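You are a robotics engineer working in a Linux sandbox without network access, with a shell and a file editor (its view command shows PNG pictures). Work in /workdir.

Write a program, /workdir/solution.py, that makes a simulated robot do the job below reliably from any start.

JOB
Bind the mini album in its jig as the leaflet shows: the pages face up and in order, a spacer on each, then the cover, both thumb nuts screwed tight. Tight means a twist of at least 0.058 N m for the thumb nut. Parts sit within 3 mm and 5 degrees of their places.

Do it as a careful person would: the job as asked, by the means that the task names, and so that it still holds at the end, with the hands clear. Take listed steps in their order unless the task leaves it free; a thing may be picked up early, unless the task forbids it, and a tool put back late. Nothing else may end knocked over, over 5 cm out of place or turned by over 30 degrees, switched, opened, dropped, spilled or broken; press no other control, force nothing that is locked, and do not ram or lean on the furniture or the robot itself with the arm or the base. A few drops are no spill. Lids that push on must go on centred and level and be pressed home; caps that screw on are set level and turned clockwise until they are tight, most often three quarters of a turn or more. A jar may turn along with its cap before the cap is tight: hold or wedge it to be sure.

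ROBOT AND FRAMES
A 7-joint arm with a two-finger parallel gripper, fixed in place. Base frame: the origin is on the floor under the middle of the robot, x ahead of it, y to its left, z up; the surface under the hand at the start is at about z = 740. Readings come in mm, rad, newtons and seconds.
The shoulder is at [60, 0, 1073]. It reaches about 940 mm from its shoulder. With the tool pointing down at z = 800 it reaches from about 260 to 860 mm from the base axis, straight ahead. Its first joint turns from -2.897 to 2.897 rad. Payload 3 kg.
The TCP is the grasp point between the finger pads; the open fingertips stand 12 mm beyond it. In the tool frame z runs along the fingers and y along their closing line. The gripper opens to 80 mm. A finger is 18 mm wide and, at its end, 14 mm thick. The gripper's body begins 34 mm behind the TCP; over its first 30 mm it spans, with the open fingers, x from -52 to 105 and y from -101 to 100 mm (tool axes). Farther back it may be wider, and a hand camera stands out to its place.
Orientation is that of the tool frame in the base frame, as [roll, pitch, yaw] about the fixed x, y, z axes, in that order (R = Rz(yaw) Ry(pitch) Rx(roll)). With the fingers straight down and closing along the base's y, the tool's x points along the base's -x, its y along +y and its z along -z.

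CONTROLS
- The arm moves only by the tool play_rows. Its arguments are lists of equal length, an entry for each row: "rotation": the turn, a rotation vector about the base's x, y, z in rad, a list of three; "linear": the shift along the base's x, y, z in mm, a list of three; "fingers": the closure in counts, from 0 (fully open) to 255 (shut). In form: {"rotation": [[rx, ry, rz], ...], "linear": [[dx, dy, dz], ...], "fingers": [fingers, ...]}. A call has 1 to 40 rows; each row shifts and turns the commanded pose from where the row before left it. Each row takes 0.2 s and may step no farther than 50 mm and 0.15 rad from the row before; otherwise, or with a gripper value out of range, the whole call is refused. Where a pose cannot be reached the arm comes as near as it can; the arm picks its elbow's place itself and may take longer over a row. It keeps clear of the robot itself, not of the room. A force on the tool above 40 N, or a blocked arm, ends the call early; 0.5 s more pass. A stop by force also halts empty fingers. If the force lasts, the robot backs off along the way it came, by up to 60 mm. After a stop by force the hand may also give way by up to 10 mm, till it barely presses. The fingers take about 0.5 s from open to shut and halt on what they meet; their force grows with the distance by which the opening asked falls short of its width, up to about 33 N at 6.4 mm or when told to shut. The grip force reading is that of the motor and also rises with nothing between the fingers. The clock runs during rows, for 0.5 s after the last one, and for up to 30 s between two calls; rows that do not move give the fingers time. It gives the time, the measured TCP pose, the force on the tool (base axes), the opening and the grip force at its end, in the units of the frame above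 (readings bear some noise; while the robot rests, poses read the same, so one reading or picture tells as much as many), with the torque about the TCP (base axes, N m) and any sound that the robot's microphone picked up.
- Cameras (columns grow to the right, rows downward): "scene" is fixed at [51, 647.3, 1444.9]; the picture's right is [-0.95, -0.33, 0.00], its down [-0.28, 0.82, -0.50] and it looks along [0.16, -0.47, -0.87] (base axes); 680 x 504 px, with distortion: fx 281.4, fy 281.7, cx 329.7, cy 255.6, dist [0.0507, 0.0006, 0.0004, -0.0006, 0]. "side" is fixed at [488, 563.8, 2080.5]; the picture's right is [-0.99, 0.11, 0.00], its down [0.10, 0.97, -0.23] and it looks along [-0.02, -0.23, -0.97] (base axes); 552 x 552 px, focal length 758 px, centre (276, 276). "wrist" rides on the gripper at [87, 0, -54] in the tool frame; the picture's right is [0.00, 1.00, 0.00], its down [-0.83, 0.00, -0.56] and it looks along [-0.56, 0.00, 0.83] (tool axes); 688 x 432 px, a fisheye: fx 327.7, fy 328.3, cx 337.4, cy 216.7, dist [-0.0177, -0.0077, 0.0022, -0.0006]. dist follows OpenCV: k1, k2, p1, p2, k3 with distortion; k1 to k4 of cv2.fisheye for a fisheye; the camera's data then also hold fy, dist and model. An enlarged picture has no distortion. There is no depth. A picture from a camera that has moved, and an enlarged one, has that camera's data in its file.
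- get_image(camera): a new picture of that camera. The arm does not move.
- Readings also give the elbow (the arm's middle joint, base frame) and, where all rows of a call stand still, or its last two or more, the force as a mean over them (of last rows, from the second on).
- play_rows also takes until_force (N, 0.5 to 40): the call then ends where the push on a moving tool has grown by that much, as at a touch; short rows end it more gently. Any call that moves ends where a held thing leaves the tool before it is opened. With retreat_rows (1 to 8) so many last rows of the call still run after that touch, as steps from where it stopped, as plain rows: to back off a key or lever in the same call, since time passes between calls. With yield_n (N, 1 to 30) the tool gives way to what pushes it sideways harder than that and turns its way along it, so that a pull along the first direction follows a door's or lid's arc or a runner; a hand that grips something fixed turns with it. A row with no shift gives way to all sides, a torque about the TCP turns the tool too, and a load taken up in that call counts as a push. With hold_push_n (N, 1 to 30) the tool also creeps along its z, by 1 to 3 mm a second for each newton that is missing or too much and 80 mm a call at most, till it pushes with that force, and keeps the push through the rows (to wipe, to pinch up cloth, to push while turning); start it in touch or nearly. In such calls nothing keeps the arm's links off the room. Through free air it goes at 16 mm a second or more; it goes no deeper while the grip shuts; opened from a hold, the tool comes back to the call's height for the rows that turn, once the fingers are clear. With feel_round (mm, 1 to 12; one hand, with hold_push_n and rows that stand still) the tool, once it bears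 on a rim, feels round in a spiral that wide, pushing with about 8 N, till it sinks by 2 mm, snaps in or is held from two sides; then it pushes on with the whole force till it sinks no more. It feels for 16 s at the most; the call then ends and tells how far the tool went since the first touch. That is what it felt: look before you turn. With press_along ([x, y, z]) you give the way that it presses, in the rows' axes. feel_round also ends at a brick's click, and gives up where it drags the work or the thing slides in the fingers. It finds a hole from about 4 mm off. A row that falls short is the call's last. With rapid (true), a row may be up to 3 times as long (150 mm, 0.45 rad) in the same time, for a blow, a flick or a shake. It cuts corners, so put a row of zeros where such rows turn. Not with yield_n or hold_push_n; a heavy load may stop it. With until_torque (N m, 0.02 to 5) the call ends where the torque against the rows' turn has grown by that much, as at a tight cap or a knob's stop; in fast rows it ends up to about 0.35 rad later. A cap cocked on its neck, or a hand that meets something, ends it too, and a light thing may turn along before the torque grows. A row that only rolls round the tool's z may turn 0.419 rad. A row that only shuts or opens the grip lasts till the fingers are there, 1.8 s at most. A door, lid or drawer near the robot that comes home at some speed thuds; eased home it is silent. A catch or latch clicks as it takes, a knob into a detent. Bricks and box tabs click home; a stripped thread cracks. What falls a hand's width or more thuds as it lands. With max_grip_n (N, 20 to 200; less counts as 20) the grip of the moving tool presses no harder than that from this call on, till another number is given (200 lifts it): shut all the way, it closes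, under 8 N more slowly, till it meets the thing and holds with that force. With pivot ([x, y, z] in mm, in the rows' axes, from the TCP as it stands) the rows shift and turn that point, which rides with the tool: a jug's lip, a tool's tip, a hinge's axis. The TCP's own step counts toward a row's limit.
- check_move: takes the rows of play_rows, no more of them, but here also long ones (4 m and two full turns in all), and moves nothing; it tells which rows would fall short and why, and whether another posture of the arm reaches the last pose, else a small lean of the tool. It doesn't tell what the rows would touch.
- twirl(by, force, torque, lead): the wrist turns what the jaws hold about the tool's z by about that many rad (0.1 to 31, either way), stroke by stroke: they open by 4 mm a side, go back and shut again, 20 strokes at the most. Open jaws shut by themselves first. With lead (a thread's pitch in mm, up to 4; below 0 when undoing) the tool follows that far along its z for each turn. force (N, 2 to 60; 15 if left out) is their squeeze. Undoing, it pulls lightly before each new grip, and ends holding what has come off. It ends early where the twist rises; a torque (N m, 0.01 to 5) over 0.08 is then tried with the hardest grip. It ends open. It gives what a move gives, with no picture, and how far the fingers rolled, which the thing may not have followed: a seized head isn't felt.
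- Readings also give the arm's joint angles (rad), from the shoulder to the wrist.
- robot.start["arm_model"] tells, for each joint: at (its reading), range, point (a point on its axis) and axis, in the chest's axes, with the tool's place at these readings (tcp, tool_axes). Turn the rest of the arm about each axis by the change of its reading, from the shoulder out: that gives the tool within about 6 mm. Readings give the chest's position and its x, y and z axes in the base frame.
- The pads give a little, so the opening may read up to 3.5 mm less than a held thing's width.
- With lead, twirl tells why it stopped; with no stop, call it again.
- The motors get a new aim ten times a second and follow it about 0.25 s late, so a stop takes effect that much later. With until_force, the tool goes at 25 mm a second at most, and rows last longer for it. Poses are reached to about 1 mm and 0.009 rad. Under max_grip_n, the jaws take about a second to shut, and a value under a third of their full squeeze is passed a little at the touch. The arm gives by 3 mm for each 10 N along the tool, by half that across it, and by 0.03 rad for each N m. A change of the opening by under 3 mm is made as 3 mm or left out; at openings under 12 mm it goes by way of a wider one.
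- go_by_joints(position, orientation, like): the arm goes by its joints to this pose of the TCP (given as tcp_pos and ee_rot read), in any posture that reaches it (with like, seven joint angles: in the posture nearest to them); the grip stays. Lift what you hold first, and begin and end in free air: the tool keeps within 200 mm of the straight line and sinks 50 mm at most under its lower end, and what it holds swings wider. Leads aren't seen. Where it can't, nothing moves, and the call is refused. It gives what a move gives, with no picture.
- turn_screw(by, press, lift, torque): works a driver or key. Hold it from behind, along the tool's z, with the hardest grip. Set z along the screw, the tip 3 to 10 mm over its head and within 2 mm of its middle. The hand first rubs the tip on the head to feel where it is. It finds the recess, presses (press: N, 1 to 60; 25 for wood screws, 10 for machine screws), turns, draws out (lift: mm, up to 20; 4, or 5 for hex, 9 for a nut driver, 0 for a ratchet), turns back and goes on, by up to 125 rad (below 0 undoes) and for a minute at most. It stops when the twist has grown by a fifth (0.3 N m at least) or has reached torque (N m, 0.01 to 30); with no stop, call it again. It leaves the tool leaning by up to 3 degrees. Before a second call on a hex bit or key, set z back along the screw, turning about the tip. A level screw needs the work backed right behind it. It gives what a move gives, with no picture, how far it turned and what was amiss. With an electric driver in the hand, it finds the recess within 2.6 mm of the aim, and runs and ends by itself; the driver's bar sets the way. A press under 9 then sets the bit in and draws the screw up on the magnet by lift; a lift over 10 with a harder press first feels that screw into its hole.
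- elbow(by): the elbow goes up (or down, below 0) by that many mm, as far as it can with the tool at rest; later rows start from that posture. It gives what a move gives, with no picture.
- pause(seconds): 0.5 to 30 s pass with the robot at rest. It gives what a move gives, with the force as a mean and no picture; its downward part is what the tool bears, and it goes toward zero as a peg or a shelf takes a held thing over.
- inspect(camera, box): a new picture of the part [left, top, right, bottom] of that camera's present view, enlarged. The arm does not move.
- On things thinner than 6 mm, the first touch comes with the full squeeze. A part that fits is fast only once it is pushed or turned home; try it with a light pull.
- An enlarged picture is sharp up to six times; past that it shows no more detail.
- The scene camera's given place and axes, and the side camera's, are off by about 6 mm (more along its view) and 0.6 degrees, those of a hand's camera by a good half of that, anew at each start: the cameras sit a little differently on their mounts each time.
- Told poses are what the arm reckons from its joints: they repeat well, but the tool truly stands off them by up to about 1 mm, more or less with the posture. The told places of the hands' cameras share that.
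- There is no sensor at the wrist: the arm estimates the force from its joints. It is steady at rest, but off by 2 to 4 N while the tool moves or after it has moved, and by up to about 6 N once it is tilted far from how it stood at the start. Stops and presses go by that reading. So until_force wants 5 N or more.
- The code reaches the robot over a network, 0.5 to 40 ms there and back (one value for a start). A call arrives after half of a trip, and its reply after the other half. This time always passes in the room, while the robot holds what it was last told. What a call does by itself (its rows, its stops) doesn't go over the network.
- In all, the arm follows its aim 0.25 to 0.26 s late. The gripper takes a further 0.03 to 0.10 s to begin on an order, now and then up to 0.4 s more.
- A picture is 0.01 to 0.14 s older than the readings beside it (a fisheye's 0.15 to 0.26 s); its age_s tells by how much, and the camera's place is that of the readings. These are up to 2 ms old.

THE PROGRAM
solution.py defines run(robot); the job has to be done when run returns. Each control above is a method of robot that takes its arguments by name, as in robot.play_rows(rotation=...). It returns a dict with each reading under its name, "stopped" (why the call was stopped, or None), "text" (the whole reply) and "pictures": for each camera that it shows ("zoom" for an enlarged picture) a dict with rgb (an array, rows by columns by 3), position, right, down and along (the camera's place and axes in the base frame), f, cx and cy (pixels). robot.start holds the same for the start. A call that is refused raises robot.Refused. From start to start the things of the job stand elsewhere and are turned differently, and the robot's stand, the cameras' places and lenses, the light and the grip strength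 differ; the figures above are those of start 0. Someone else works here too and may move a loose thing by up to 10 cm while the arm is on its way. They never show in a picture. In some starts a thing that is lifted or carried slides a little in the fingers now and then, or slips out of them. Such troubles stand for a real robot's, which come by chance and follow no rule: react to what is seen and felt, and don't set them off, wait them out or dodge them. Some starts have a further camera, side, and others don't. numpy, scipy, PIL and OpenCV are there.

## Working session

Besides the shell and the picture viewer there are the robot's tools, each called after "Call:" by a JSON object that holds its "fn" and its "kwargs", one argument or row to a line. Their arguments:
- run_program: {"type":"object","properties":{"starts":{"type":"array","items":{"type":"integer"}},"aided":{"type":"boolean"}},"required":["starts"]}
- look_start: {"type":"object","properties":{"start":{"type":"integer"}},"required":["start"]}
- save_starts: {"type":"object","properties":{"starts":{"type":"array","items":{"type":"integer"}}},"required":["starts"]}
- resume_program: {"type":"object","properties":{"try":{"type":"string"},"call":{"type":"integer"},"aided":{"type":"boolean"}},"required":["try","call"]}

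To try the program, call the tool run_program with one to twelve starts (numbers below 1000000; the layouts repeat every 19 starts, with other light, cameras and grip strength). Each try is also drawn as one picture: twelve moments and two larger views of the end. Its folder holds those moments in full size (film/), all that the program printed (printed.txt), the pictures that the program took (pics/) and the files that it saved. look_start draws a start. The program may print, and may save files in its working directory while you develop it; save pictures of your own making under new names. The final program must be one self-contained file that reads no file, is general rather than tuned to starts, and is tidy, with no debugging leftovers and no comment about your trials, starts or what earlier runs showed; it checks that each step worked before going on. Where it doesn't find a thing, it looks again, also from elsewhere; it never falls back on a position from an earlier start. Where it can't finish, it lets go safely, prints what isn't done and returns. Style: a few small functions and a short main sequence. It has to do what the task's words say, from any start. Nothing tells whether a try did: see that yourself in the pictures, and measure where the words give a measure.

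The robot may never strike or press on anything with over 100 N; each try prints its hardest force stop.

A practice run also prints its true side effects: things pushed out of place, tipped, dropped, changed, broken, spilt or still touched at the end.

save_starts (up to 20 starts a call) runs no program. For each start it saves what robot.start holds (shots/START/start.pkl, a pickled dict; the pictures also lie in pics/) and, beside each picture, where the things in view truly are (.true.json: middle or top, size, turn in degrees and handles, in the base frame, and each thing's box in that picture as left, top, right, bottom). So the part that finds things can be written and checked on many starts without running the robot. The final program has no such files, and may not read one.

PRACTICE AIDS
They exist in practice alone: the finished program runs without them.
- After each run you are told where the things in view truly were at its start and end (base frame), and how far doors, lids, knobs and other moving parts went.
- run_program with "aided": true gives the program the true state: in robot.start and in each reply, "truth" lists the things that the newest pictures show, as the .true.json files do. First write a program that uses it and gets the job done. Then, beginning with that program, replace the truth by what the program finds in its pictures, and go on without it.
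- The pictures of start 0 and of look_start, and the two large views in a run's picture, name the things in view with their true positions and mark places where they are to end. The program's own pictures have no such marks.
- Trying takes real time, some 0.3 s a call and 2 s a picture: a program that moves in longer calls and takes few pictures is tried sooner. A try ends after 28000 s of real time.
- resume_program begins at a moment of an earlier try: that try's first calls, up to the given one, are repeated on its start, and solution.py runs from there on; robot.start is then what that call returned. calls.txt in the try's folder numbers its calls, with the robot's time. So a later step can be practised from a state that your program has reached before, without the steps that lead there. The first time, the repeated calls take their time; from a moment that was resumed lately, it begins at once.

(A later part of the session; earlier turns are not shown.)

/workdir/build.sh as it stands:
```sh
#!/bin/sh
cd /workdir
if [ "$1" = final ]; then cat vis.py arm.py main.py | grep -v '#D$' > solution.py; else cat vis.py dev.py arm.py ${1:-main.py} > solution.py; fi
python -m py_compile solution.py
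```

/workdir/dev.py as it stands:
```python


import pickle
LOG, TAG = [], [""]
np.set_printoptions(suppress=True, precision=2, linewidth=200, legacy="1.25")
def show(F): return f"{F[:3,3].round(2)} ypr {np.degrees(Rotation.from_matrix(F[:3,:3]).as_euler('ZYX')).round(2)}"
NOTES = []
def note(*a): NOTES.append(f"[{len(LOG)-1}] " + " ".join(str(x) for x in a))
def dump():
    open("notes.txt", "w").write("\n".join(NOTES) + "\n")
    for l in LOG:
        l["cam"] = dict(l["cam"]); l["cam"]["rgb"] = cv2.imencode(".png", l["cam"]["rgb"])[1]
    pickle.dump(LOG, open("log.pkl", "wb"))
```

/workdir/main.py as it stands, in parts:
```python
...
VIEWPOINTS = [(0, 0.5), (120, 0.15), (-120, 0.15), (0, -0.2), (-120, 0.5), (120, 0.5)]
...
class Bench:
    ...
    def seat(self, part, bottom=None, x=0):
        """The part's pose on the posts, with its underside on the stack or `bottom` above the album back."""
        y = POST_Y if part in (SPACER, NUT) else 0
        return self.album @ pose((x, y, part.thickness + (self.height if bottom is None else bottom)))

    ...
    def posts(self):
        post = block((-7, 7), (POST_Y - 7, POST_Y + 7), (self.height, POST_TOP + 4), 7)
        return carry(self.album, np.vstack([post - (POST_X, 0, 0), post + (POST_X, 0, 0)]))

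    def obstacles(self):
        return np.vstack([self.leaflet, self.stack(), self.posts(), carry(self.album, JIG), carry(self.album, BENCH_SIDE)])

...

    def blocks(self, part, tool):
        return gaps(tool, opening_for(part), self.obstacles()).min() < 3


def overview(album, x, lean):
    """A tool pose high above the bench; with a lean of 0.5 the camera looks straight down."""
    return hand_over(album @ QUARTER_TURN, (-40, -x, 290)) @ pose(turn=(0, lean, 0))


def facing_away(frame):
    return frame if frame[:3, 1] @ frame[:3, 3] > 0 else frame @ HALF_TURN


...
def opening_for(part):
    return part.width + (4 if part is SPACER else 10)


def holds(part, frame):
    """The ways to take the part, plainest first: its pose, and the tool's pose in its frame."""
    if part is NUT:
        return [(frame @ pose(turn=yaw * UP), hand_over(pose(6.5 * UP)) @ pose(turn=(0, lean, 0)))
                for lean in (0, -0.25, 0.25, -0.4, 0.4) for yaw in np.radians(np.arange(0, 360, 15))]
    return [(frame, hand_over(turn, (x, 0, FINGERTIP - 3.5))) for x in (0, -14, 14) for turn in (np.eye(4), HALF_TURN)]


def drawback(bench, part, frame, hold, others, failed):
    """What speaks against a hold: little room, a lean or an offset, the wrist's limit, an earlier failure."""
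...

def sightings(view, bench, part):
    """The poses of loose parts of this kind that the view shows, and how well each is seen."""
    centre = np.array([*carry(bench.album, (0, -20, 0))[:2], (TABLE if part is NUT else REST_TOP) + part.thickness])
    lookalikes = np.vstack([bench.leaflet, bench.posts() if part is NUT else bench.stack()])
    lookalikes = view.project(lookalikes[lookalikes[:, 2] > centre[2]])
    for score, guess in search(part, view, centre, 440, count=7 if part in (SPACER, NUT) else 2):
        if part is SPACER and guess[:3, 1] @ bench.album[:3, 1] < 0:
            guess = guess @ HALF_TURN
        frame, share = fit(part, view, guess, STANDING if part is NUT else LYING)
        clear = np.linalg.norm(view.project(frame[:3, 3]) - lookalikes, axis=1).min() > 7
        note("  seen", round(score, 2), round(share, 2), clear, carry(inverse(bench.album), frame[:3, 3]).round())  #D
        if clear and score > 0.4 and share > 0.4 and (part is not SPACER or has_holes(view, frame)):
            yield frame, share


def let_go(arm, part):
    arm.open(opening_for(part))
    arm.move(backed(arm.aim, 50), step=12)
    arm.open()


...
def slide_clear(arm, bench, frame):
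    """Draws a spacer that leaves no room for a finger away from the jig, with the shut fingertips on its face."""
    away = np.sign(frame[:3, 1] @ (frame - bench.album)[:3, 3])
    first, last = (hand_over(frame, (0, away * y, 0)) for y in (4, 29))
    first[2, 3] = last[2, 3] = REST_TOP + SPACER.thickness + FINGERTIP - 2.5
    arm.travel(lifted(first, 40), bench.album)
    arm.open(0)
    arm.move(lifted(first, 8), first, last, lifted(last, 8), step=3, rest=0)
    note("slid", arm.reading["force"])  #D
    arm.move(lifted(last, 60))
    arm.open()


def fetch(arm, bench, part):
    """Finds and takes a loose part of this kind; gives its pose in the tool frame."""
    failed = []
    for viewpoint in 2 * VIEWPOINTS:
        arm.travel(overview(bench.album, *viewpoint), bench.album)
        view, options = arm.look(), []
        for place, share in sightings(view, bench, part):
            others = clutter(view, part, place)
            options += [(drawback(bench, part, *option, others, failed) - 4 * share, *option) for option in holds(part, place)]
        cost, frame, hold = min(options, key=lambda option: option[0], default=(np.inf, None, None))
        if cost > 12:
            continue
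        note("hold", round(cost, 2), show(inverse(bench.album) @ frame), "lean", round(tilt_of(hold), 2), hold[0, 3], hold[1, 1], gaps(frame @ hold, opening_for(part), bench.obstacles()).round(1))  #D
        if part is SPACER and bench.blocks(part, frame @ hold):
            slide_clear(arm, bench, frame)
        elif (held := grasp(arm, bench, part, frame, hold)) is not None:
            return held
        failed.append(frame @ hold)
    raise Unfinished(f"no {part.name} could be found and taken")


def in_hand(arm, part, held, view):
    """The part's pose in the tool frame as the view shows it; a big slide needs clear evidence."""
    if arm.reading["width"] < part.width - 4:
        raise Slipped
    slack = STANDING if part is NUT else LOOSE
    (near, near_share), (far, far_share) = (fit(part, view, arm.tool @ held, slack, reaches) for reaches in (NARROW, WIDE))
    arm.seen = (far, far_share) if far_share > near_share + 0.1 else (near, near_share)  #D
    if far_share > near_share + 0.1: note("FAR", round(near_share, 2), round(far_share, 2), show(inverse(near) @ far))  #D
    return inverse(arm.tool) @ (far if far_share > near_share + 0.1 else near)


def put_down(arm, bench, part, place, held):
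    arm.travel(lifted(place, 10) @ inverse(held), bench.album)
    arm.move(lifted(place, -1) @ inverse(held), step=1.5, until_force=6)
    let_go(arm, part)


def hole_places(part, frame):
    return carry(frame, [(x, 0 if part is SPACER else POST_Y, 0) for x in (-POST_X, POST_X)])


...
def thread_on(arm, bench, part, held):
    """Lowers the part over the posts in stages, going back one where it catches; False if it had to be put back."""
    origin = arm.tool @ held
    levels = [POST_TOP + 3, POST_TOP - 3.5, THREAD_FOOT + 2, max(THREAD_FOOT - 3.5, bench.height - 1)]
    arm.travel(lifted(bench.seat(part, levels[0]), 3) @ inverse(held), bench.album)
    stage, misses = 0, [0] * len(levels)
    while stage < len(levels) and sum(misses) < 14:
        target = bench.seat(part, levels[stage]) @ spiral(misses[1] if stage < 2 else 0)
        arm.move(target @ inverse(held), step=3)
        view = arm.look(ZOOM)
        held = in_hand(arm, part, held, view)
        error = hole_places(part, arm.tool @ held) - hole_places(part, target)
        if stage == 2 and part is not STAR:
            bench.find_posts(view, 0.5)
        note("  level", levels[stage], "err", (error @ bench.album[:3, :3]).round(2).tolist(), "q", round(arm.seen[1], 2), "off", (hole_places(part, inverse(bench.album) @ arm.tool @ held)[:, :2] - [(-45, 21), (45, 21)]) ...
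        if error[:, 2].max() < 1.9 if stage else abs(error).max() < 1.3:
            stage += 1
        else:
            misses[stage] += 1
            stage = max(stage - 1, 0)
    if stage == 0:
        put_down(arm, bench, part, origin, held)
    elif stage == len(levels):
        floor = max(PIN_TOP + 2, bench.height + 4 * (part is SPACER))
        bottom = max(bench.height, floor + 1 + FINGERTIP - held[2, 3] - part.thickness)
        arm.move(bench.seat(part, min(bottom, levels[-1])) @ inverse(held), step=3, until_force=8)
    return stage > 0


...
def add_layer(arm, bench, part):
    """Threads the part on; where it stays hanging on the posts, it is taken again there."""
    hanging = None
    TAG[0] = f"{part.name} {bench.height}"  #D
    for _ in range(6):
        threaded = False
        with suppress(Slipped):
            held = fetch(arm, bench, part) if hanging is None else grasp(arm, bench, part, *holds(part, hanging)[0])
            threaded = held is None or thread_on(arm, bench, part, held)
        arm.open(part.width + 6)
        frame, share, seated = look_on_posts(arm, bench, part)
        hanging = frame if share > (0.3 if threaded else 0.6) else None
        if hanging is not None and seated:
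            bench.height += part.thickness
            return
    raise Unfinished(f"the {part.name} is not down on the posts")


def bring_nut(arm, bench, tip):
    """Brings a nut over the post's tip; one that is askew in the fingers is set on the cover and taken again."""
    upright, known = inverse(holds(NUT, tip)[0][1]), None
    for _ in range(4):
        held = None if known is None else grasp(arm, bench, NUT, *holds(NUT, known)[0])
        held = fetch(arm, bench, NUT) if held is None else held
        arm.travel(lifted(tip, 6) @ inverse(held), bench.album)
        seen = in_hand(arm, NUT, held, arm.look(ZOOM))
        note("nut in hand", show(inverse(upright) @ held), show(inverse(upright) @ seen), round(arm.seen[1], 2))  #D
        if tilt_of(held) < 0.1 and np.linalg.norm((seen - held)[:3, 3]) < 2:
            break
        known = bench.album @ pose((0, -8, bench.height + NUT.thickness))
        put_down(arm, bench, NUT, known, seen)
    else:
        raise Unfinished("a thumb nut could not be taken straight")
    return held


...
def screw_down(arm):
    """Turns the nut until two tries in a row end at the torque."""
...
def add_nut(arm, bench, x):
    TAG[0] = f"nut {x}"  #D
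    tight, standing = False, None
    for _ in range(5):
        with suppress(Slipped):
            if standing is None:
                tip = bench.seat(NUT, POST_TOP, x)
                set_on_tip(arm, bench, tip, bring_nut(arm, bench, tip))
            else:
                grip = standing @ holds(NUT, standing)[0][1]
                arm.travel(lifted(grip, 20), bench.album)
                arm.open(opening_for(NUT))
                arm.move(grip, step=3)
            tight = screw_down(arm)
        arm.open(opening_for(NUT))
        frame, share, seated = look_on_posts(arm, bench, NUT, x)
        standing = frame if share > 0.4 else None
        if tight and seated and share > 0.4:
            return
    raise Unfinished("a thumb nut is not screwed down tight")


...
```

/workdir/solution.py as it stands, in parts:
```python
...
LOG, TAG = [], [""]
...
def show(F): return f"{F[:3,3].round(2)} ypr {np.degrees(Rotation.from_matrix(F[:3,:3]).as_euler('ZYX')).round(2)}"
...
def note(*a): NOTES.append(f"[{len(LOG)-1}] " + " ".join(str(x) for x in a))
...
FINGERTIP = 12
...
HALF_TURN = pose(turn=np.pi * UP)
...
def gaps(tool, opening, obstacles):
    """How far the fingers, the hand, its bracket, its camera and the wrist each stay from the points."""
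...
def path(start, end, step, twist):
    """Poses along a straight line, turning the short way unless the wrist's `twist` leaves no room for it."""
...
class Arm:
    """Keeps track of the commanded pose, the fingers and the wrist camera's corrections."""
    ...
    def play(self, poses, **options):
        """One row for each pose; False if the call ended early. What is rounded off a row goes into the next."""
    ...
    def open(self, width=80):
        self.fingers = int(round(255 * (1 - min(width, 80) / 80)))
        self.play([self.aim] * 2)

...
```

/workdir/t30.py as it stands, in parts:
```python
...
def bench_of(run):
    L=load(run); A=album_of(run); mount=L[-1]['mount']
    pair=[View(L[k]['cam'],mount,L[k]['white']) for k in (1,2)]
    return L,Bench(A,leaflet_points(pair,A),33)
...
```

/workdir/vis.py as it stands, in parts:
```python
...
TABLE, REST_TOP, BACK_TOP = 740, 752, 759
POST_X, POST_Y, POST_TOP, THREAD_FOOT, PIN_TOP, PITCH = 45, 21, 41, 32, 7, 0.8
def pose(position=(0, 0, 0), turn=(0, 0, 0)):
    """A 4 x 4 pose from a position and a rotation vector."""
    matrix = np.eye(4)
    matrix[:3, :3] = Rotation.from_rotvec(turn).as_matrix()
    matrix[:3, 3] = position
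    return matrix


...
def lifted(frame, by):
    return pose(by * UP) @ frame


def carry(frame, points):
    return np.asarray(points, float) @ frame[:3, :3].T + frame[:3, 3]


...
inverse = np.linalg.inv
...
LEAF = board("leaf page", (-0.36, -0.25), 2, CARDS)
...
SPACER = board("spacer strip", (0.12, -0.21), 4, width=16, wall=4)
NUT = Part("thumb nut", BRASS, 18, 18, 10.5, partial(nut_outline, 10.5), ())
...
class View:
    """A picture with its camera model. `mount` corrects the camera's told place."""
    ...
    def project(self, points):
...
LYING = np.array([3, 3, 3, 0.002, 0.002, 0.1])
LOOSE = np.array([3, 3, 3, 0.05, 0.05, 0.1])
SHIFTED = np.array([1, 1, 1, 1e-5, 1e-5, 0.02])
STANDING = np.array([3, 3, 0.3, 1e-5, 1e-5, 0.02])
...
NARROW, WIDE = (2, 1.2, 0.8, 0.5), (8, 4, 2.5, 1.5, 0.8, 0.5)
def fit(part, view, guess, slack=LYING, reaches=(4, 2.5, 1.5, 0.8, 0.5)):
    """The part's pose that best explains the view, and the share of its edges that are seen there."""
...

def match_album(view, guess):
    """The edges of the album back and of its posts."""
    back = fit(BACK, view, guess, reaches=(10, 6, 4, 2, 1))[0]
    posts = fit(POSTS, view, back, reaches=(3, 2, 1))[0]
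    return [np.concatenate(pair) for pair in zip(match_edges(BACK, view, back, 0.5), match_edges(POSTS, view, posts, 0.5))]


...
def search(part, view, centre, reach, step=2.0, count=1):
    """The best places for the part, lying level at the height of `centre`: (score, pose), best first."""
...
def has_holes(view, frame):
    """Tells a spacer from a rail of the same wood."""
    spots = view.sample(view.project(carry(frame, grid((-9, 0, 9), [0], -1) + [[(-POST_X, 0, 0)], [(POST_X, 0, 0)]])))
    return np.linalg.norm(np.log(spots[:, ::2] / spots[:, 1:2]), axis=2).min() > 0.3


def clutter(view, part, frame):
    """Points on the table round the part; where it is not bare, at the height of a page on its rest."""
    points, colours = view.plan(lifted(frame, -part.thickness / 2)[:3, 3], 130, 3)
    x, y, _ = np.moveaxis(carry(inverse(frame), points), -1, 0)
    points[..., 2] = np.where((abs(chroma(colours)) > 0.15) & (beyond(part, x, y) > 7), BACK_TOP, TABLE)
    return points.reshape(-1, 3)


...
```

View /workdir/v/a.png

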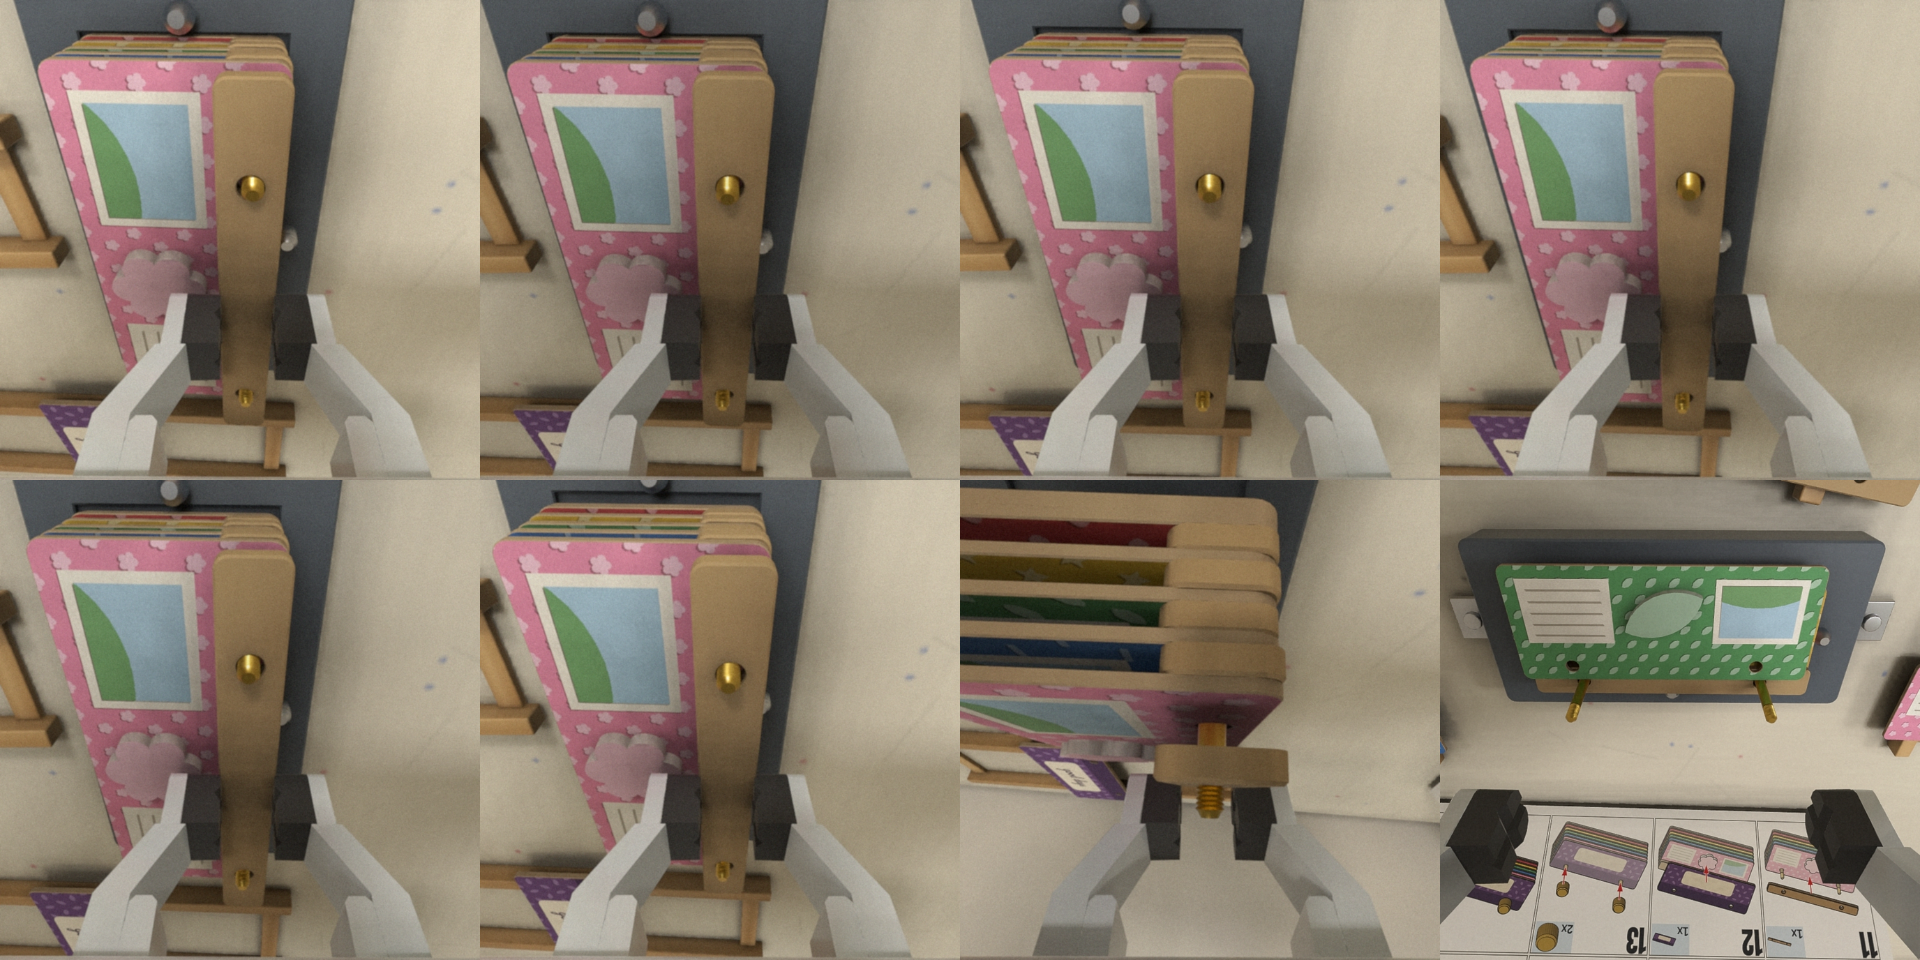

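```bash
cd /workdir && cp main.py main_v021.py && python - <<'E'
m=open('main.py').read()
def rep(a,b):
    global m
    assert m.count(a)==1,(a,m.count(a))
    m=m.replace(a,b)
rep('''    def blocks(self, part, tool):
        return gaps(tool, opening_for(part), self.obstacles()).min() < 3
''','''    def blocks(self, part, tool):
        return gaps(lifted(tool, 5), opening_for(part), self.obstacles()).min() < 3

    def resting(self, part, guess, eye):
        """Moves the guess along the line of sight onto the stack or the jig, if that line meets one of them."""
        sight = eye - guess[:3, 3]
        for size, height in (((70, 29), self.height), ((95, 46), 0)):
            raised = pose(sight / sight[2] * (BACK_TOP + height + part.thickness - guess[2, 3])) @ guess
            if (abs(carry(inverse(self.album), raised[:3, 3])[:2]) < size).all():
                return raised
        return guess
''')
a=m.index("def sightings("); b=m.index("def let_go(")
m=m[:a]+'''def sightings(view, bench, part, fallen):
    """The poses of loose parts of this kind that the view shows, and how well each is seen."""
    centre = np.array([*carry(bench.album, (0, -20, 0))[:2], (TABLE if part is NUT else REST_TOP) + part.thickness])
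    lookalikes = np.vstack([bench.leaflet, bench.posts()]) if part is NUT else bench.leaflet
    lookalikes = view.project(lookalikes[lookalikes[:, 2] > centre[2]])
    for score, guess in search(part, view, centre, 440, count=8 if part in (SPACER, NUT) else 2):
        if score < 0.35 or (np.linalg.norm(view.project(guess[:3, 3]) - lookalikes, axis=1) < 7).any():
            continue
        if part is SPACER and guess[:3, 1] @ bench.album[:3, 1] < 0:
            guess = guess @ HALF_TURN
        guess = bench.resting(part, guess, view.frame[:3, 3])
        frame, share = fit(part, view, guess, STANDING if part is NUT else LYING)
        if fallen and part is not NUT:
            frame, share = fit_aslant(part, view, guess, (frame, share))
        note("  seen", round(score, 2), round(share, 2), part is not SPACER or has_holes(view, frame), show(inverse(bench.album) @ frame))  #D
        if share > 0.4 and (part is not SPACER or has_holes(view, frame)):
            yield frame, share


'''+m[b:]
rep('''REST_TOP + SPACER.thickness + FINGERTIP - 2.5''','''(REST_TOP if frame[2, 3] > 750 else TABLE) + SPACER.thickness + FINGERTIP - 2.5''')
rep('''def fetch(arm, bench, part):
    """Finds and takes a loose part of this kind; gives its pose in the tool frame."""''','''def fetch(arm, bench, part, lost):
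    """Takes a loose part of this kind, by choice one near where it was `lost`; gives its pose in the tool frame."""''')
rep('''    for viewpoint in 2 * VIEWPOINTS:''','''    for count, viewpoint in enumerate(2 * VIEWPOINTS):''')
rep('''        for place, share in sightings(view, bench, part):
            others = clutter(view, part, place)
            options += [(drawback(bench, part, *option, others, failed) - 4 * share, *option) for option in holds(part, place)]
''','''        for place, share in sightings(view, bench, part, fallen=lost is not None or count > 1):
            others = clutter(view, part, place)
            merit = 4 * share + (0 if lost is None else max(0, 10 - np.linalg.norm((place - lost)[:2, 3]) / 15))
            options += [(drawback(bench, part, *way, others, failed) - merit, *way) for way in holds(part, place)]
''')
a=m.index("def in_hand("); b=m.index("def put_down(")
m=m[:a]+'''def in_hand(arm, part, held, view, on_posts=False):
    """The part's pose in the tool frame. A sideways slide needs clear evidence, and the posts allow none."""
    if arm.reading["width"] < part.width - 4:
        raise Slipped
    slack = STANDING if part is NUT else LOOSE
    (near, near_share), (far, far_share) = (fit(part, view, arm.tool @ held, slack, reaches) for reaches in (NARROW, WIDE))
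    evidence = 0.1 if np.linalg.norm((far - near)[:2, 3]) < 1.5 else 1 if on_posts else 0.2
    arm.seen = (far, far_share) if far_share > near_share + evidence else (near, near_share)  #D
    if far_share > near_share + 0.1: note("FAR" if far_share > near_share + evidence else "FAR-refused", round(near_share, 2), round(far_share, 2), show(inverse(near) @ far))  #D
    return inverse(arm.tool) @ (far if far_share > near_share + evidence else near)


'''+m[b:]
rep('''    arm.travel(lifted(bench.seat(part, levels[0]), 3) @ inverse(held), bench.album)
    stage, misses = 0, [0] * len(levels)
''','''    gap = hole_places(part, origin) - hole_places(part, bench.seat(part, POST_TOP))
    stage, misses = 2 if abs(gap[:, :2]).max() < 3 and gap[:, 2].max() < -2 else 0, [0] * len(levels)
    if stage == 0:
        arm.travel(lifted(bench.seat(part, levels[0]), 3) @ inverse(held), bench.album)
''')
rep("held = in_hand(arm, part, held, view)\n","held = in_hand(arm, part, held, view, on_posts=stage > 1)\n")
rep('''    hanging = None
''','''    hanging = lost = None
''')
rep("held = fetch(arm, bench, part) if hanging","held = fetch(arm, bench, part, lost) if hanging")
rep('''        arm.open(part.width + 6)
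''','''        lost = arm.tool
        arm.open(part.width + 6)
''')
rep("def bring_nut(arm, bench, tip):","def bring_nut(arm, bench, tip, lost):")
rep("held = fetch(arm, bench, NUT) if","held = fetch(arm, bench, NUT, lost) if")
rep("bring_nut(arm, bench, tip))","bring_nut(arm, bench, tip, lost))")
rep("tight, standing = False, None","tight, standing, lost = False, None, None")
rep('''            tight = screw_down(arm)
''','''            tight = screw_down(arm)
        lost = arm.tool
''')
open('main.py','w').write(m)
v=open('vis.py').read()
v=v.replace('''def match_album(''','''def fit_aslant(part, view, guess, level_fit):
    """A part that has fallen may lean on something; that is believed where it explains the view clearly better."""
    tilts = [(0, 0, 0), (0, 0.2, 0), (0, -0.2, 0)] + [(0.4, 0, 0), (-0.4, 0, 0)] * (part is not SPACER)
    slack = FALLEN * (1, 1, 1, 0.1 if part is SPACER else 1, 1, 1)
    best = max((fit(part, view, guess @ pose(turn=tilt), slack, WIDE) for tilt in tilts), key=lambda result: result[1])
    return best if best[1] > level_fit[1] + 0.08 else level_fit


def match_album(''').replace("SHIFTED = ","FALLEN = np.array([10, 10, 15, 0.3, 0.3, 0.2])\nSHIFTED = ")
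open('vis.py','w').write(v)
E
cat > drop.py <<'E'


# practice only: opens the fingers for a moment during the first carry of each part
import random
RNG = random.Random()
DROP = dict(rows=None, done=set())
_play, _shut = Arm.play, Arm.shut
def shut(self, force=20):
    w = _shut(self, force)
    if TAG[0] not in DROP["done"] and w > 10:
        DROP["done"].add(TAG[0]); DROP["rows"] = RNG.uniform(0.12, 1.0); DROP["w"] = w; DROP["armed"] = True
    return w
_travel = Arm.travel
def travel(self, target, album):
    if not DROP.get("armed") or self.fingers != 255: return _travel(self, target, album)
    DROP["armed"] = False
    calls = []
    def fake(s, poses, **o): calls.append(poses); s.aim = poses[-1] if poses else s.aim; return True
    aim = self.aim.copy(); Arm.play = fake; _travel(self, target, album); Arm.play = _play; self.aim = aim
    poses = [p for c in calls for p in c]
    k = max(2, int(DROP["rows"] * len(poses)))
    poses = (poses + [poses[-1]] * 3)[:k + 2]
    shifts, turns = [], []
    for t in poses:
        shifts.append((t[:3, 3] - self.aim[:3, 3]).tolist()); turns.append(Rotation.from_matrix(t[:3, :3] @ self.aim[:3, :3].T).as_rotvec().tolist()); self.aim = t
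    loose = int(255 * (1 - (DROP["w"] + 5) / 80))
    self.reading = self.robot.play_rows(rotation=turns[-40:], linear=shifts[-40:], fingers=[255] * k + [loose] * 2)
    self.aim = self.tool; self.fingers = loose
    note("DROP", TAG[0], round(DROP["rows"], 2), carry(inverse(album), poses[k][:3, 3]).round(), self.reading["text"].count("thud"))
    self.play([self.aim] * 3)
    raise Slipped
Arm.shut, Arm.travel = shut, travel
_survey = survey
def survey(arm):
    RNG.seed(int(sum(arm.robot.start["pictures"]["wrist"]["position"]) * 1000))
    return _survey(arm)
E
cat main.py drop.py > main_drop.py; ./build.sh main_drop.py; python - <<'E'
import sys; sys.path.insert(0,'/workdir')
import solution as S
from solution import *
from t30 import bench_of
S.note=lambda *a: print(*a)
L,b=bench_of('021_start52'); b.height=12
import time
for k in (43,44,45):
    t=time.time(); v=View(L[k]['cam'],L[k]['mount'],L[k]['white']); r=list(sightings(v,b,LEAF,True)); print(len(r),time.time()-t)
b.height=8
v=View(L[32]['cam'],L[32]['mount'],L[32]['white']); t=time.time(); r=list(sightings(v,b,SPACER,True)); print(time.time()-t)
E
```

```text
leaflet [173.97  -0.03   1.04] -155 273
  seen 0.66 0.97 True [  4.24 -10.82  14.41] ypr [-0.03 -0.01  0.05]
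1 2.2614777088165283
  seen 0.63 0.98 True [  4.97 -11.03  15.18] ypr [0.11 0.03 0.06]
1 1.8865129947662354
  seen 0.66 0.98 True [  4.64 -10.85  14.05] ypr [0.09 0.04 0.08]
1 1.8824656009674072
  seen 0.84 0.92 True [-31.76 -79.47  -4.06] ypr [-10.44   0.02   0.05]
  seen 0.83 0.92 True [ -56.47 -213.66   -4.09] ypr [-10.38   0.02   0.05]
  seen 0.82 0.92 True [ -38.17 -113.15   -4.74] ypr [-10.5    0.02   0.04]
  seen 0.81 0.91 True [ -50.46 -180.28   -4.52] ypr [-10.48   0.02   0.05]
  seen 0.74 0.69 False [-251.17  -26.68   -4.2 ] ypr [89.21 -0.05  0.  ]
  seen 0.67 0.74 False [-168.55  -39.17  -44.  ] ypr [87.19 -5.31 -0.49]
  seen 0.64 0.64 False [ 188.02 -115.24  -40.13] ypr [86.56  9.88  0.91]
  seen 0.58 0.61 False [ 268.69 -118.76   -4.11] ypr [90.26 -0.05  0.02]
3.135697603225708
```

```bash
cd /workdir && sed -i 's/if share > 0.4 and (part is not SPACER or has_holes(view, frame)):/if share > 0.4 and frame[2, 3] > TABLE - 6 and (part is not SPACER or has_holes(view, frame)):/' main.py && cat main.py drop.py > main_drop.py && ./build.sh main_drop.py && cat > dsum.py <<'E'
import sys,glob,re
for d in sorted(glob.glob(f'runs/{sys.argv[1]}_*'),key=lambda d:int(d.split('start')[1])):
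    try: N=open(d+'/notes.txt').read().splitlines()
    except OSError: print(d,'no notes'); continue
    print('==',d,open(d+'/printed.txt').read().strip()[-80:])
    line=''
    for l in N:
        w=l.split()
        if w[1]=='DROP':
            if line: print(line)
            line=f"  {w[0]} {w[2]} at {re.sub(r'[ .]+',' ',l.split('[')[2].split(']')[0]).strip()}:"
        elif not line: continue
        elif w[1]=='hold':
            p=[float(x) for x in l.split('[')[2].split(']')[0].split()]; e=[float(x) for x in l.split('[')[3].split(']')[0].split()]
            line+=f" H({p[0]:.0f},{p[1]:.0f},{p[2]:.0f}|{e[1]:.0f},{e[2]:.0f})"
        elif w[1]=='close': line+=" c"+re.search(r' ([\d.]+) \[',l)[1]
        elif w[1]=='GRASP': line+=' FAIL'+w[-1]
        elif w[1]=='STOP': line+=' STOP'+('!' if 'limit' in l else '-slip' if 'left' in l else '')
        elif w[1]=='slid': line+=' slid'
        elif w[1]=='PLACED':
            v=[float(x) for x in re.search(r'\[([^\]]*)\] ypr',l[6:])[1].split()]
            q=max(eval(re.findall(r'\[[^\[\]]*\]',l)[-1]))
            line+=f" P({v[2]:.0f},{q})"
            if abs(v[2])<2.5 and q>0.6: print(line); line=''
    if line: print(line)
E
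```

```text
(no output)
```

Call:
{"fn": "run_program", "kwargs": {
  "starts": [19,20,22,26,31,36]
}}

```text
start 19: the program ran to its end; ended at 579 s after 318 calls; force stops 1, the hardest at 48 N; side effects: album back tipped; album back was pushed out of place; picture: runs/022_start19/film.png
truly, at the start (base frame, mm): heart page middle [331.0, 414.0, 755.0], turned -29.0 degrees; spacer strip middle [408.0, 176.0, 754.0], turned -37.0 degrees; star page middle [570.0, 105.0, 755.0], turned -64.0 degrees; spacer strip middle [428.0, 204.0, 754.0], turned -37.0 degrees; leaf page middle [285.0, 337.0, 755.0], turned -32.0 degrees; spacer strip middle [449.0, 231.0, 754.0], turned -37.0 degrees; butterfly page middle [726.0, 193.0, 755.0], turned -58.0 degrees; spacer strip middle [469.0, 258.0, 754.0], turned -37.0 degrees; flower page middle [377.0, 491.0, 755.0], turned -33.0 degrees; spacer strip middle [489.0, 285.0, 754.0], turned -37.0 degrees; album cover middle [648.0, 149.0, 753.0], turned -60.0 degrees; thumb nut middle [436.0, 554.0, 746.0], turned 18.0 degrees; thumb nut middle [597.0, 430.0, 746.0], turned 108.0 degrees; page rest middle [331.0, 414.0, 746.0], turned -31.0 degrees
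truly, at the end (base frame, mm): heart page middle [555.0, 324.0, 785.0], turned -44.0 degrees; spacer strip middle [546.0, 316.0, 807.0], turned -44.0 degrees; star page middle [550.0, 320.0, 785.0], turned -44.0 degrees; spacer strip middle [542.0, 312.0, 807.0], turned -44.0 degrees; leaf page middle [546.0, 316.0, 786.0], turned -44.0 degrees; spacer strip middle [551.0, 321.0, 806.0], turned -44.0 degrees; butterfly page middle [542.0, 312.0, 786.0], turned -44.0 degrees; spacer strip middle [517.0, 295.0, 746.0], turned -45.0 degrees; flower page middle [538.0, 307.0, 788.0], turned -44.0 degrees; spacer strip middle [555.0, 325.0, 806.0], turned -44.0 degrees; album cover middle [648.0, 149.0, 753.0], turned -60.0 degrees; thumb nut middle [436.0, 554.0, 746.0], turned 18.0 degrees; thumb nut middle [597.0, 430.0, 746.0], turned 108.0 degrees; album back middle [543.0, 313.0, 787.0], turned -44.0 degrees; page rest middle [648.0, 149.0, 746.0], turned -61.0 degrees; spacer rest middle [448.0, 231.0, 746.0], turned -37.0 degrees
Not done: no spacer strip could be found and taken

start 20: the program ran to its end; ended at 667 s after 408 calls; force stops 1, the hardest at 54 N; side effects: none; picture: runs/022_start20/film.png
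truly, at the start (base frame, mm): heart page middle [358.0, 368.0, 755.0], turned -47.0 degrees; spacer strip middle [434.0, 168.0, 754.0], turned -43.0 degrees; star page middle [607.0, 46.0, 755.0], turned -50.0 degrees; spacer strip middle [457.0, 193.0, 754.0], turned -43.0 degrees; leaf page middle [290.0, 309.0, 755.0], turned -50.0 degrees; spacer strip middle [480.0, 218.0, 754.0], turned -43.0 degrees; butterfly page middle [739.0, 168.0, 755.0], turned -44.0 degrees; spacer strip middle [504.0, 243.0, 754.0], turned -43.0 degrees; flower page middle [425.0, 428.0, 755.0], turned -51.0 degrees; spacer strip middle [527.0, 268.0, 754.0], turned -43.0 degrees; album cover middle [673.0, 107.0, 753.0], turned -46.0 degrees; thumb nut middle [482.0, 518.0, 746.0], turned -86.0 degrees; thumb nut middle [589.0, 406.0, 746.0], turned -87.0 degrees; page rest middle [358.0, 368.0, 746.0], turned -49.0 degrees; spacer rest middle [480.0, 218.0, 746.0], turned -43.0 degrees; album back middle [595.0, 293.0, 778.0], turned -45.0 degrees
truly, at the end (base frame, mm): heart page middle [595.0, 294.0, 762.0], turned -45.0 degrees; spacer strip middle [610.0, 309.0, 763.0], turned -45.0 degrees; star page middle [595.0, 294.0, 768.0], turned -45.0 degrees; spacer strip middle [610.0, 309.0, 769.0], turned -45.0 degrees; leaf page middle [595.0, 294.0, 774.0], turned -45.0 degrees; spacer strip middle [602.0, 302.0, 778.0], turned -45.0 degrees; butterfly page middle [594.0, 294.0, 783.0], turned -45.0 degrees; spacer strip middle [610.0, 309.0, 775.0], turned -45.0 degrees; flower page middle [425.0, 428.0, 755.0], turned -51.0 degrees; spacer strip middle [528.0, 268.0, 754.0], turned -45.0 degrees; album cover middle [673.0, 107.0, 753.0], turned -46.0 degrees; thumb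 nut middle [482.0, 518.0, 746.0], turned -86.0 degrees; thumb nut middle [589.0, 406.0, 746.0], turned -87.0 degrees; album back middle [595.0, 294.0, 778.0], turned -45.0 degrees; spacer rest middle [480.0, 218.0, 746.0], turned -43.0 degrees; page rest middle [673.0, 107.0, 746.0], turned -47.0 degrees
Not done: the butterfly page is not down on the posts

start 22: the program ran to its end; ended at 723 s after 372 calls; force stops 0; side effects: none; picture: runs/022_start22/film.png
truly, at the start (base frame, mm): heart page middle [-13.0, 483.0, 755.0], turned 13.0 degrees; spacer strip middle [180.0, 317.0, 754.0], turned -17.0 degrees; star page middle [411.0, 399.0, 755.0], turned -12.0 degrees; spacer strip middle [190.0, 350.0, 754.0], turned -17.0 degrees; leaf page middle [4.0, 395.0, 755.0], turned 10.0 degrees; spacer strip middle [200.0, 382.0, 754.0], turned -17.0 degrees; butterfly page middle [439.0, 577.0, 755.0], turned -6.0 degrees; spacer strip middle [210.0, 415.0, 754.0], turned -17.0 degrees; flower page middle [-30.0, 572.0, 755.0], turned 9.0 degrees; spacer strip middle [219.0, 448.0, 754.0], turned -17.0 degrees; album cover middle [425.0, 488.0, 753.0], turned -8.0 degrees; thumb nut middle [106.0, 447.0, 746.0], turned 7.0 degrees; thumb nut middle [230.0, 586.0, 746.0], turned -69.0 degrees; page rest middle [-13.0, 483.0, 746.0], turned 11.0 degrees; moon hanger middle [-480.0, 669.0, 780.0], turned 0.0 degrees; notched rail middle [-480.0, 597.0, 762.0], turned 0.0 degrees
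truly, at the end (base frame, mm): heart page middle [213.0, 528.0, 762.0], turned 0.0 degrees; spacer strip middle [213.0, 549.0, 763.0], turned 0.0 degrees; star page middle [213.0, 528.0, 768.0], turned 0.0 degrees; spacer strip middle [213.0, 549.0, 769.0], turned 0.0 degrees; leaf page middle [213.0, 528.0, 773.0], turned 0.0 degrees; spacer strip middle [205.0, 460.0, 742.0], turned -11.0 degrees; butterfly page middle [213.0, 528.0, 779.0], turned -1.0 degrees; spacer strip middle [213.0, 549.0, 774.0], turned 0.0 degrees; flower page middle [213.0, 528.0, 785.0], turned 0.0 degrees; spacer strip middle [213.0, 549.0, 780.0], turned 0.0 degrees; album cover middle [425.0, 488.0, 753.0], turned -8.0 degrees; thumb nut middle [106.0, 447.0, 746.0], turned 7.0 degrees; thumb nut middle [230.0, 586.0, 746.0], turned -69.0 degrees; album back middle [213.0, 528.0, 778.0], turned 0.0 degrees; page rest middle [425.0, 488.0, 746.0], turned -9.0 degrees; spacer rest middle [212.0, 362.0, 746.0], turned -8.0 degrees
Not done: no spacer strip could be found and taken

start 26: the program ran to its end; ended at 703 s after 372 calls; force stops 0; side effects: none; picture: runs/022_start26/film.png
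truly, at the start (base frame, mm): heart page middle [223.0, 452.0, 755.0], turned -40.0 degrees; spacer strip middle [306.0, 208.0, 754.0], turned -28.0 degrees; star page middle [464.0, 85.0, 755.0], turned -48.0 degrees; spacer strip middle [322.0, 238.0, 754.0], turned -28.0 degrees; leaf page middle [164.0, 385.0, 755.0], turned -43.0 degrees; spacer strip middle [338.0, 268.0, 754.0], turned -28.0 degrees; butterfly page middle [592.0, 211.0, 755.0], turned -42.0 degrees; spacer strip middle [354.0, 298.0, 754.0], turned -28.0 degrees; flower page middle [283.0, 519.0, 755.0], turned -44.0 degrees; spacer strip middle [370.0, 328.0, 754.0], turned -28.0 degrees; album cover middle [528.0, 148.0, 753.0], turned -44.0 degrees; thumb nut middle [500.0, 436.0, 746.0], turned 55.0 degrees; thumb nut middle [642.0, 118.0, 746.0], turned 124.0 degrees; album back middle [453.0, 364.0, 778.0], turned -45.0 degrees; page rest middle [223.0, 452.0, 746.0], turned -42.0 degrees; spacer rest middle [338.0, 268.0, 746.0], turned -28.0 degrees
truly, at the end (base frame, mm): heart page middle [453.0, 364.0, 762.0], turned -45.0 degrees; spacer strip middle [309.0, 215.0, 754.0], turned -29.0 degrees; star page middle [453.0, 364.0, 768.0], turned -45.0 degrees; spacer strip middle [323.0, 239.0, 754.0], turned -28.0 degrees; leaf page middle [453.0, 364.0, 774.0], turned -45.0 degrees; spacer strip middle [468.0, 379.0, 769.0], turned -45.0 degrees; butterfly page middle [453.0, 364.0, 779.0], turned -45.0 degrees; spacer strip middle [468.0, 379.0, 763.0], turned -45.0 degrees; flower page middle [283.0, 519.0, 755.0], turned -44.0 degrees; spacer strip middle [468.0, 379.0, 775.0], turned -45.0 degrees; album cover middle [528.0, 148.0, 753.0], turned -44.0 degrees; thumb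 nut middle [500.0, 436.0, 746.0], turned 55.0 degrees; thumb nut middle [642.0, 118.0, 746.0], turned 124.0 degrees; spacer rest middle [338.0, 268.0, 746.0], turned -28.0 degrees; album back middle [453.0, 364.0, 778.0], turned -45.0 degrees; page rest middle [223.0, 452.0, 746.0], turned -42.0 degrees
Not done: no spacer strip could be found and taken

start 31: the program ran to its end; ended at 586 s after 302 calls; force stops 0; side effects: none; picture: runs/022_start31/film.png
truly, at the start (base frame, mm): heart page middle [244.0, 491.0, 755.0], turned -43.0 degrees; spacer strip middle [359.0, 151.0, 754.0], turned -22.0 degrees; star page middle [495.0, 59.0, 755.0], turned -47.0 degrees; spacer strip middle [371.0, 183.0, 754.0], turned -22.0 degrees; leaf page middle [180.0, 427.0, 755.0], turned -46.0 degrees; spacer strip middle [384.0, 214.0, 754.0], turned -22.0 degrees; butterfly page middle [620.0, 188.0, 755.0], turned -41.0 degrees; spacer strip middle [396.0, 246.0, 754.0], turned -22.0 degrees; flower page middle [307.0, 555.0, 755.0], turned -47.0 degrees; spacer strip middle [409.0, 278.0, 754.0], turned -22.0 degrees; album cover middle [558.0, 124.0, 753.0], turned -43.0 degrees; thumb nut middle [486.0, 470.0, 746.0], turned -115.0 degrees; thumb nut middle [711.0, 389.0, 746.0], turned -80.0 degrees; spacer rest middle [384.0, 214.0, 746.0], turned -22.0 degrees; album back middle [453.0, 364.0, 778.0], turned -45.0 degrees; page rest middle [558.0, 124.0, 746.0], turned -44.0 degrees
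truly, at the end (base frame, mm): heart page middle [453.0, 364.0, 762.0], turned -45.0 degrees; spacer strip middle [358.0, 150.0, 754.0], turned -22.0 degrees; star page middle [453.0, 365.0, 768.0], turned -44.0 degrees; spacer strip middle [423.0, 301.0, 754.0], turned -23.0 degrees; leaf page middle [370.0, 365.0, 756.0], turned -45.0 degrees; spacer strip middle [454.0, 360.0, 773.0], turned -44.0 degrees; butterfly page middle [620.0, 188.0, 755.0], turned -41.0 degrees; spacer strip middle [467.0, 379.0, 763.0], turned -45.0 degrees; flower page middle [307.0, 555.0, 755.0], turned -47.0 degrees; spacer strip middle [414.0, 292.0, 750.0], turned -22.0 degrees; album cover middle [558.0, 124.0, 753.0], turned -43.0 degrees; thumb nut middle [486.0, 470.0, 746.0], turned -115.0 degrees; thumb nut middle [711.0, 389.0, 746.0], turned -80.0 degrees; album back middle [453.0, 364.0, 778.0], turned -45.0 degrees; spacer rest middle [384.0, 213.0, 746.0], turned -22.0 degrees; page rest middle [244.0, 491.0, 746.0], turned -45.0 degrees
Not done: no leaf page could be found and taken

start 36: the program ran to its end; ended at 299 s after 162 calls; force stops 0; side effects: none; picture: runs/022_start36/film.png
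truly, at the start (base frame, mm): heart page middle [378.0, 542.0, 755.0], turned -52.0 degrees; spacer strip middle [408.0, 242.0, 754.0], turned -42.0 degrees; star page middle [595.0, 122.0, 755.0], turned -47.0 degrees; spacer strip middle [431.0, 267.0, 754.0], turned -42.0 degrees; leaf page middle [305.0, 489.0, 755.0], turned -55.0 degrees; spacer strip middle [454.0, 293.0, 754.0], turned -42.0 degrees; butterfly page middle [720.0, 252.0, 755.0], turned -41.0 degrees; spacer strip middle [476.0, 318.0, 754.0], turned -42.0 degrees; flower page middle [451.0, 595.0, 755.0], turned -56.0 degrees; spacer strip middle [499.0, 343.0, 754.0], turned -42.0 degrees; album cover middle [658.0, 187.0, 753.0], turned -43.0 degrees; thumb nut middle [528.0, 519.0, 746.0], turned -30.0 degrees; thumb nut middle [458.0, 446.0, 746.0], turned -109.0 degrees; page rest middle [378.0, 542.0, 746.0], turned -54.0 degrees; spacer rest middle [454.0, 293.0, 746.0], turned -42.0 degrees; album back middle [559.0, 400.0, 778.0], turned -45.0 degrees
truly, at the end (base frame, mm): heart page middle [560.0, 400.0, 762.0], turned -45.0 degrees; spacer strip middle [408.0, 242.0, 754.0], turned -42.0 degrees; star page middle [561.0, 403.0, 786.0], turned -45.0 degrees; spacer strip middle [431.0, 267.0, 754.0], turned -42.0 degrees; leaf page middle [305.0, 489.0, 755.0], turned -55.0 degrees; spacer strip middle [454.0, 293.0, 754.0], turned -42.0 degrees; butterfly page middle [720.0, 252.0, 755.0], turned -41.0 degrees; spacer strip middle [574.0, 415.0, 763.0], turned -45.0 degrees; flower page middle [451.0, 595.0, 755.0], turned -56.0 degrees; spacer strip middle [499.0, 343.0, 754.0], turned -42.0 degrees; album cover middle [658.0, 187.0, 753.0], turned -43.0 degrees;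 thumb nut middle [528.0, 519.0, 746.0], turned -30.0 degrees; thumb nut middle [458.0, 446.0, 746.0], turned -109.0 degrees; album back middle [559.0, 400.0, 778.0], turned -45.0 degrees; spacer rest middle [454.0, 293.0, 746.0], turned -42.0 degrees; leaflet middle [739.0, 595.0, 873.0], turned -34.0 degrees
Not done: the star page is not down on the posts
```

```bash
cd /workdir && python dsum.py 022 | cut -c1-330
```

```text
== runs/022_start19 Not done: no spacer strip could be found and taken
  [10] heart at -221 -101 55: P(5,0.02) H(-221,-101,-3|-0,-0) c0.88 P(1,0.96)
  [20] spacer at -4 -13 77: P(28,0.03) H(-18,-82,-1|-0,0) c0.79 P(0,0.95)
  [30] star at 143 -129 77: P(13,0.02) H(164,-149,-4|0,0) c0.94 P(1,0.88)
  [42] spacer at 0 21 60: P(0,0.96)
  [45] leaf at -198 -188 55: P(13,0.02) H(-199,-187,-3|-0,0) c0.9 P(1,0.95)
  [55] spacer at 0 21 60: P(0,0.96)
  [58] butterfly at 184 20 77: P(0,0.0) H(213,23,-5|-0,0) c0.94 P(0,0.96)
  [68] spacer at -4 -181 76: P(10,0.03) H(-3,-182,-3|0,0) c0.86 P(-0,0.96)
  [79] flower at -0 -0 58: P(0,0.95)
== runs/022_start20 Not done: the butterfly page is not down on the posts
  [10] heart at -55 -29 76: P(9,0.07) H(-79,-47,2|0,0) c0.96 P(0,0.96)
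  [20] spacer at 0 22 59: P(0,0.96)
  [23] star at 198 -167 66: P(13,0.02) H(184,-167,-5|0,-0) c0.96 P(0,0.89)
  [35] spacer at -26 -168 53: P(-2,0.18) H(-26,-169,-4|0,-0) c0.86 P(0,0.97)
  [45] leaf at -200 -181 76: P(13,0.02) H(-219,-199,-5|0,-0) c0.88 P(0,0.95)
  [55] spacer at 0 21 76: P(10,0.02) H(-3,7,19|0,-0) c0.85 STOP! FAIL10.6 H(-28,-101,-4|0,-0) c0.86 STOP P(16,0.03) H(-22,-101,-4|0,-0) c0.87 STOP P(-0,0.97)
  [93] butterfly at 190 14 66: P(0,0.0) H(191,13,-4|0,-0) c0.98 P(3,0.96) c0.95 P(4,0.96) c0.95 P(4,0.96) c0.96 P(3,0.95) c0.96 P(3,0.96)
== runs/022_start22 Not done: no spacer strip could be found and taken
  [10] heart at -129 -25 76: P(6,0.03) H(-166,-31,-12|-0,0) c0.9 P(0,0.96)
  [20] spacer at -0 21 59: P(0,0.95)
  [23] star at 0 1 77: P(22,0.04) H(22,-17,8|-0,0) c0.96 P(0,0.87)
  [40] spacer at 1 21 59: P(0,0.96)
  [43] leaf at -196 -131 45: P(19,0.02) H(-210,-134,-4|-0,0) c0.89 P(0,0.94)
  [55] spacer at -0 21 59: P(0,0.95)
  [58] butterfly at 226 49 46: P(0,0.0) H(225,51,-6|-0,0) c0.94 P(0,0.96)
  [70] spacer at -3 -12 77: P(10,0.04) H(-9,-60,-4|-0,0) slid H(4,-106,-3|-0,0) c0.82 P(-0,0.96)
  [83] flower at -14 1 57: P(-0,0.94)
== runs/022_start26 Not done: no spacer strip could be found and taken
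  [10] heart at -0 0 76: P(17,0.05) H(-27,-11,8|0,0) c0.9 P(0,0.96)
  [20] spacer at 0 21 60: P(0,0.97)
  [23] star at 204 -191 55: P(16,0.02) H(206,-190,-4|0,0) c0.96 P(0,0.87)
  [33] spacer at 4 -181 76: P(-2,0.49) H(-14,-150,-4|0,0) c0.86 P(0,0.97)
  [43] leaf at -98 -84 77: P(15,0.02) H(-108,-96,-5|0,0) c0.96 P(0,0.94)
  [57] spacer at -0 21 76: P(16,0.03) H(-5,0,21|0,0) c0.8 STOP P(0,0.97)
  [67] butterfly at 205 -10 76: P(-0,0.0) H(207,-10,-4|0,0) c0.94 P(0,0.96)
== runs/022_start31 Not done: no leaf page could be found and taken
  [10] heart at -102 -25 76: P(5,0.05) H(-121,-28,-1|-0,0) c0.85 P(1,0.95)
  [20] spacer at 30 -68 76: P(28,0.03) H(43,-123,2|-3,-1) c0.78 STOP FAIL19.6 H(43,-124,-3|-0,0) c0.67 STOP FAIL19.6 H(43,-124,-2|-0,0) c0.79 P(0,0.96)
  [36] star at 217 -166 76: P(13,0.02) H(239,-181,-5|0,0) c0.93 P(0,0.87)
  [48] spacer at -0 21 76: P(-2,0.93)
  [51] leaf at -30 -19 77: P(15,0.02) H(-60,-56,-2|-0,28) c0.89 STOP FAIL68.0 H(-60,-57,-4|0,27) c0.95 STOP FAIL68.0 H(-60,-56,-4|-0,28) c0.87 STOP FAIL67.8 H(-60,-56,-3|-0,28) c0.89 STOP FAIL67.8 H(-60,-56,-4|0,27) c0.92 STOP FAIL67.8 H(-61,-57,-5|1,27) c0.73 STOP FAIL68.0 H(-60,-57,-3|0,28) c0.73 STOP FAIL68.0 H(-61,-57,-4|0,2
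== runs/022_start36 Not done: the star page is not down on the posts
  [10] heart at -229 -28 35: P(14,0.03) H(-228,-28,-4|0,-0) c0.97 P(0,0.96)
  [20] spacer at -1 -116 41: P(28,0.2) H(-1,-117,-5|0,-0) c0.86 P(0,0.95)
  [30] star at 0 -0 58: P(19,0.87) c0.87 STOP FAIL67.7 P(19,0.87) c0.88 STOP FAIL67.3 P(19,0.87) c0.88 STOP FAIL67.7 P(19,0.86) c0.86 STOP FAIL68.1 P(19,0.85) c0.89 STOP FAIL67.3 P(19,0.85)
```

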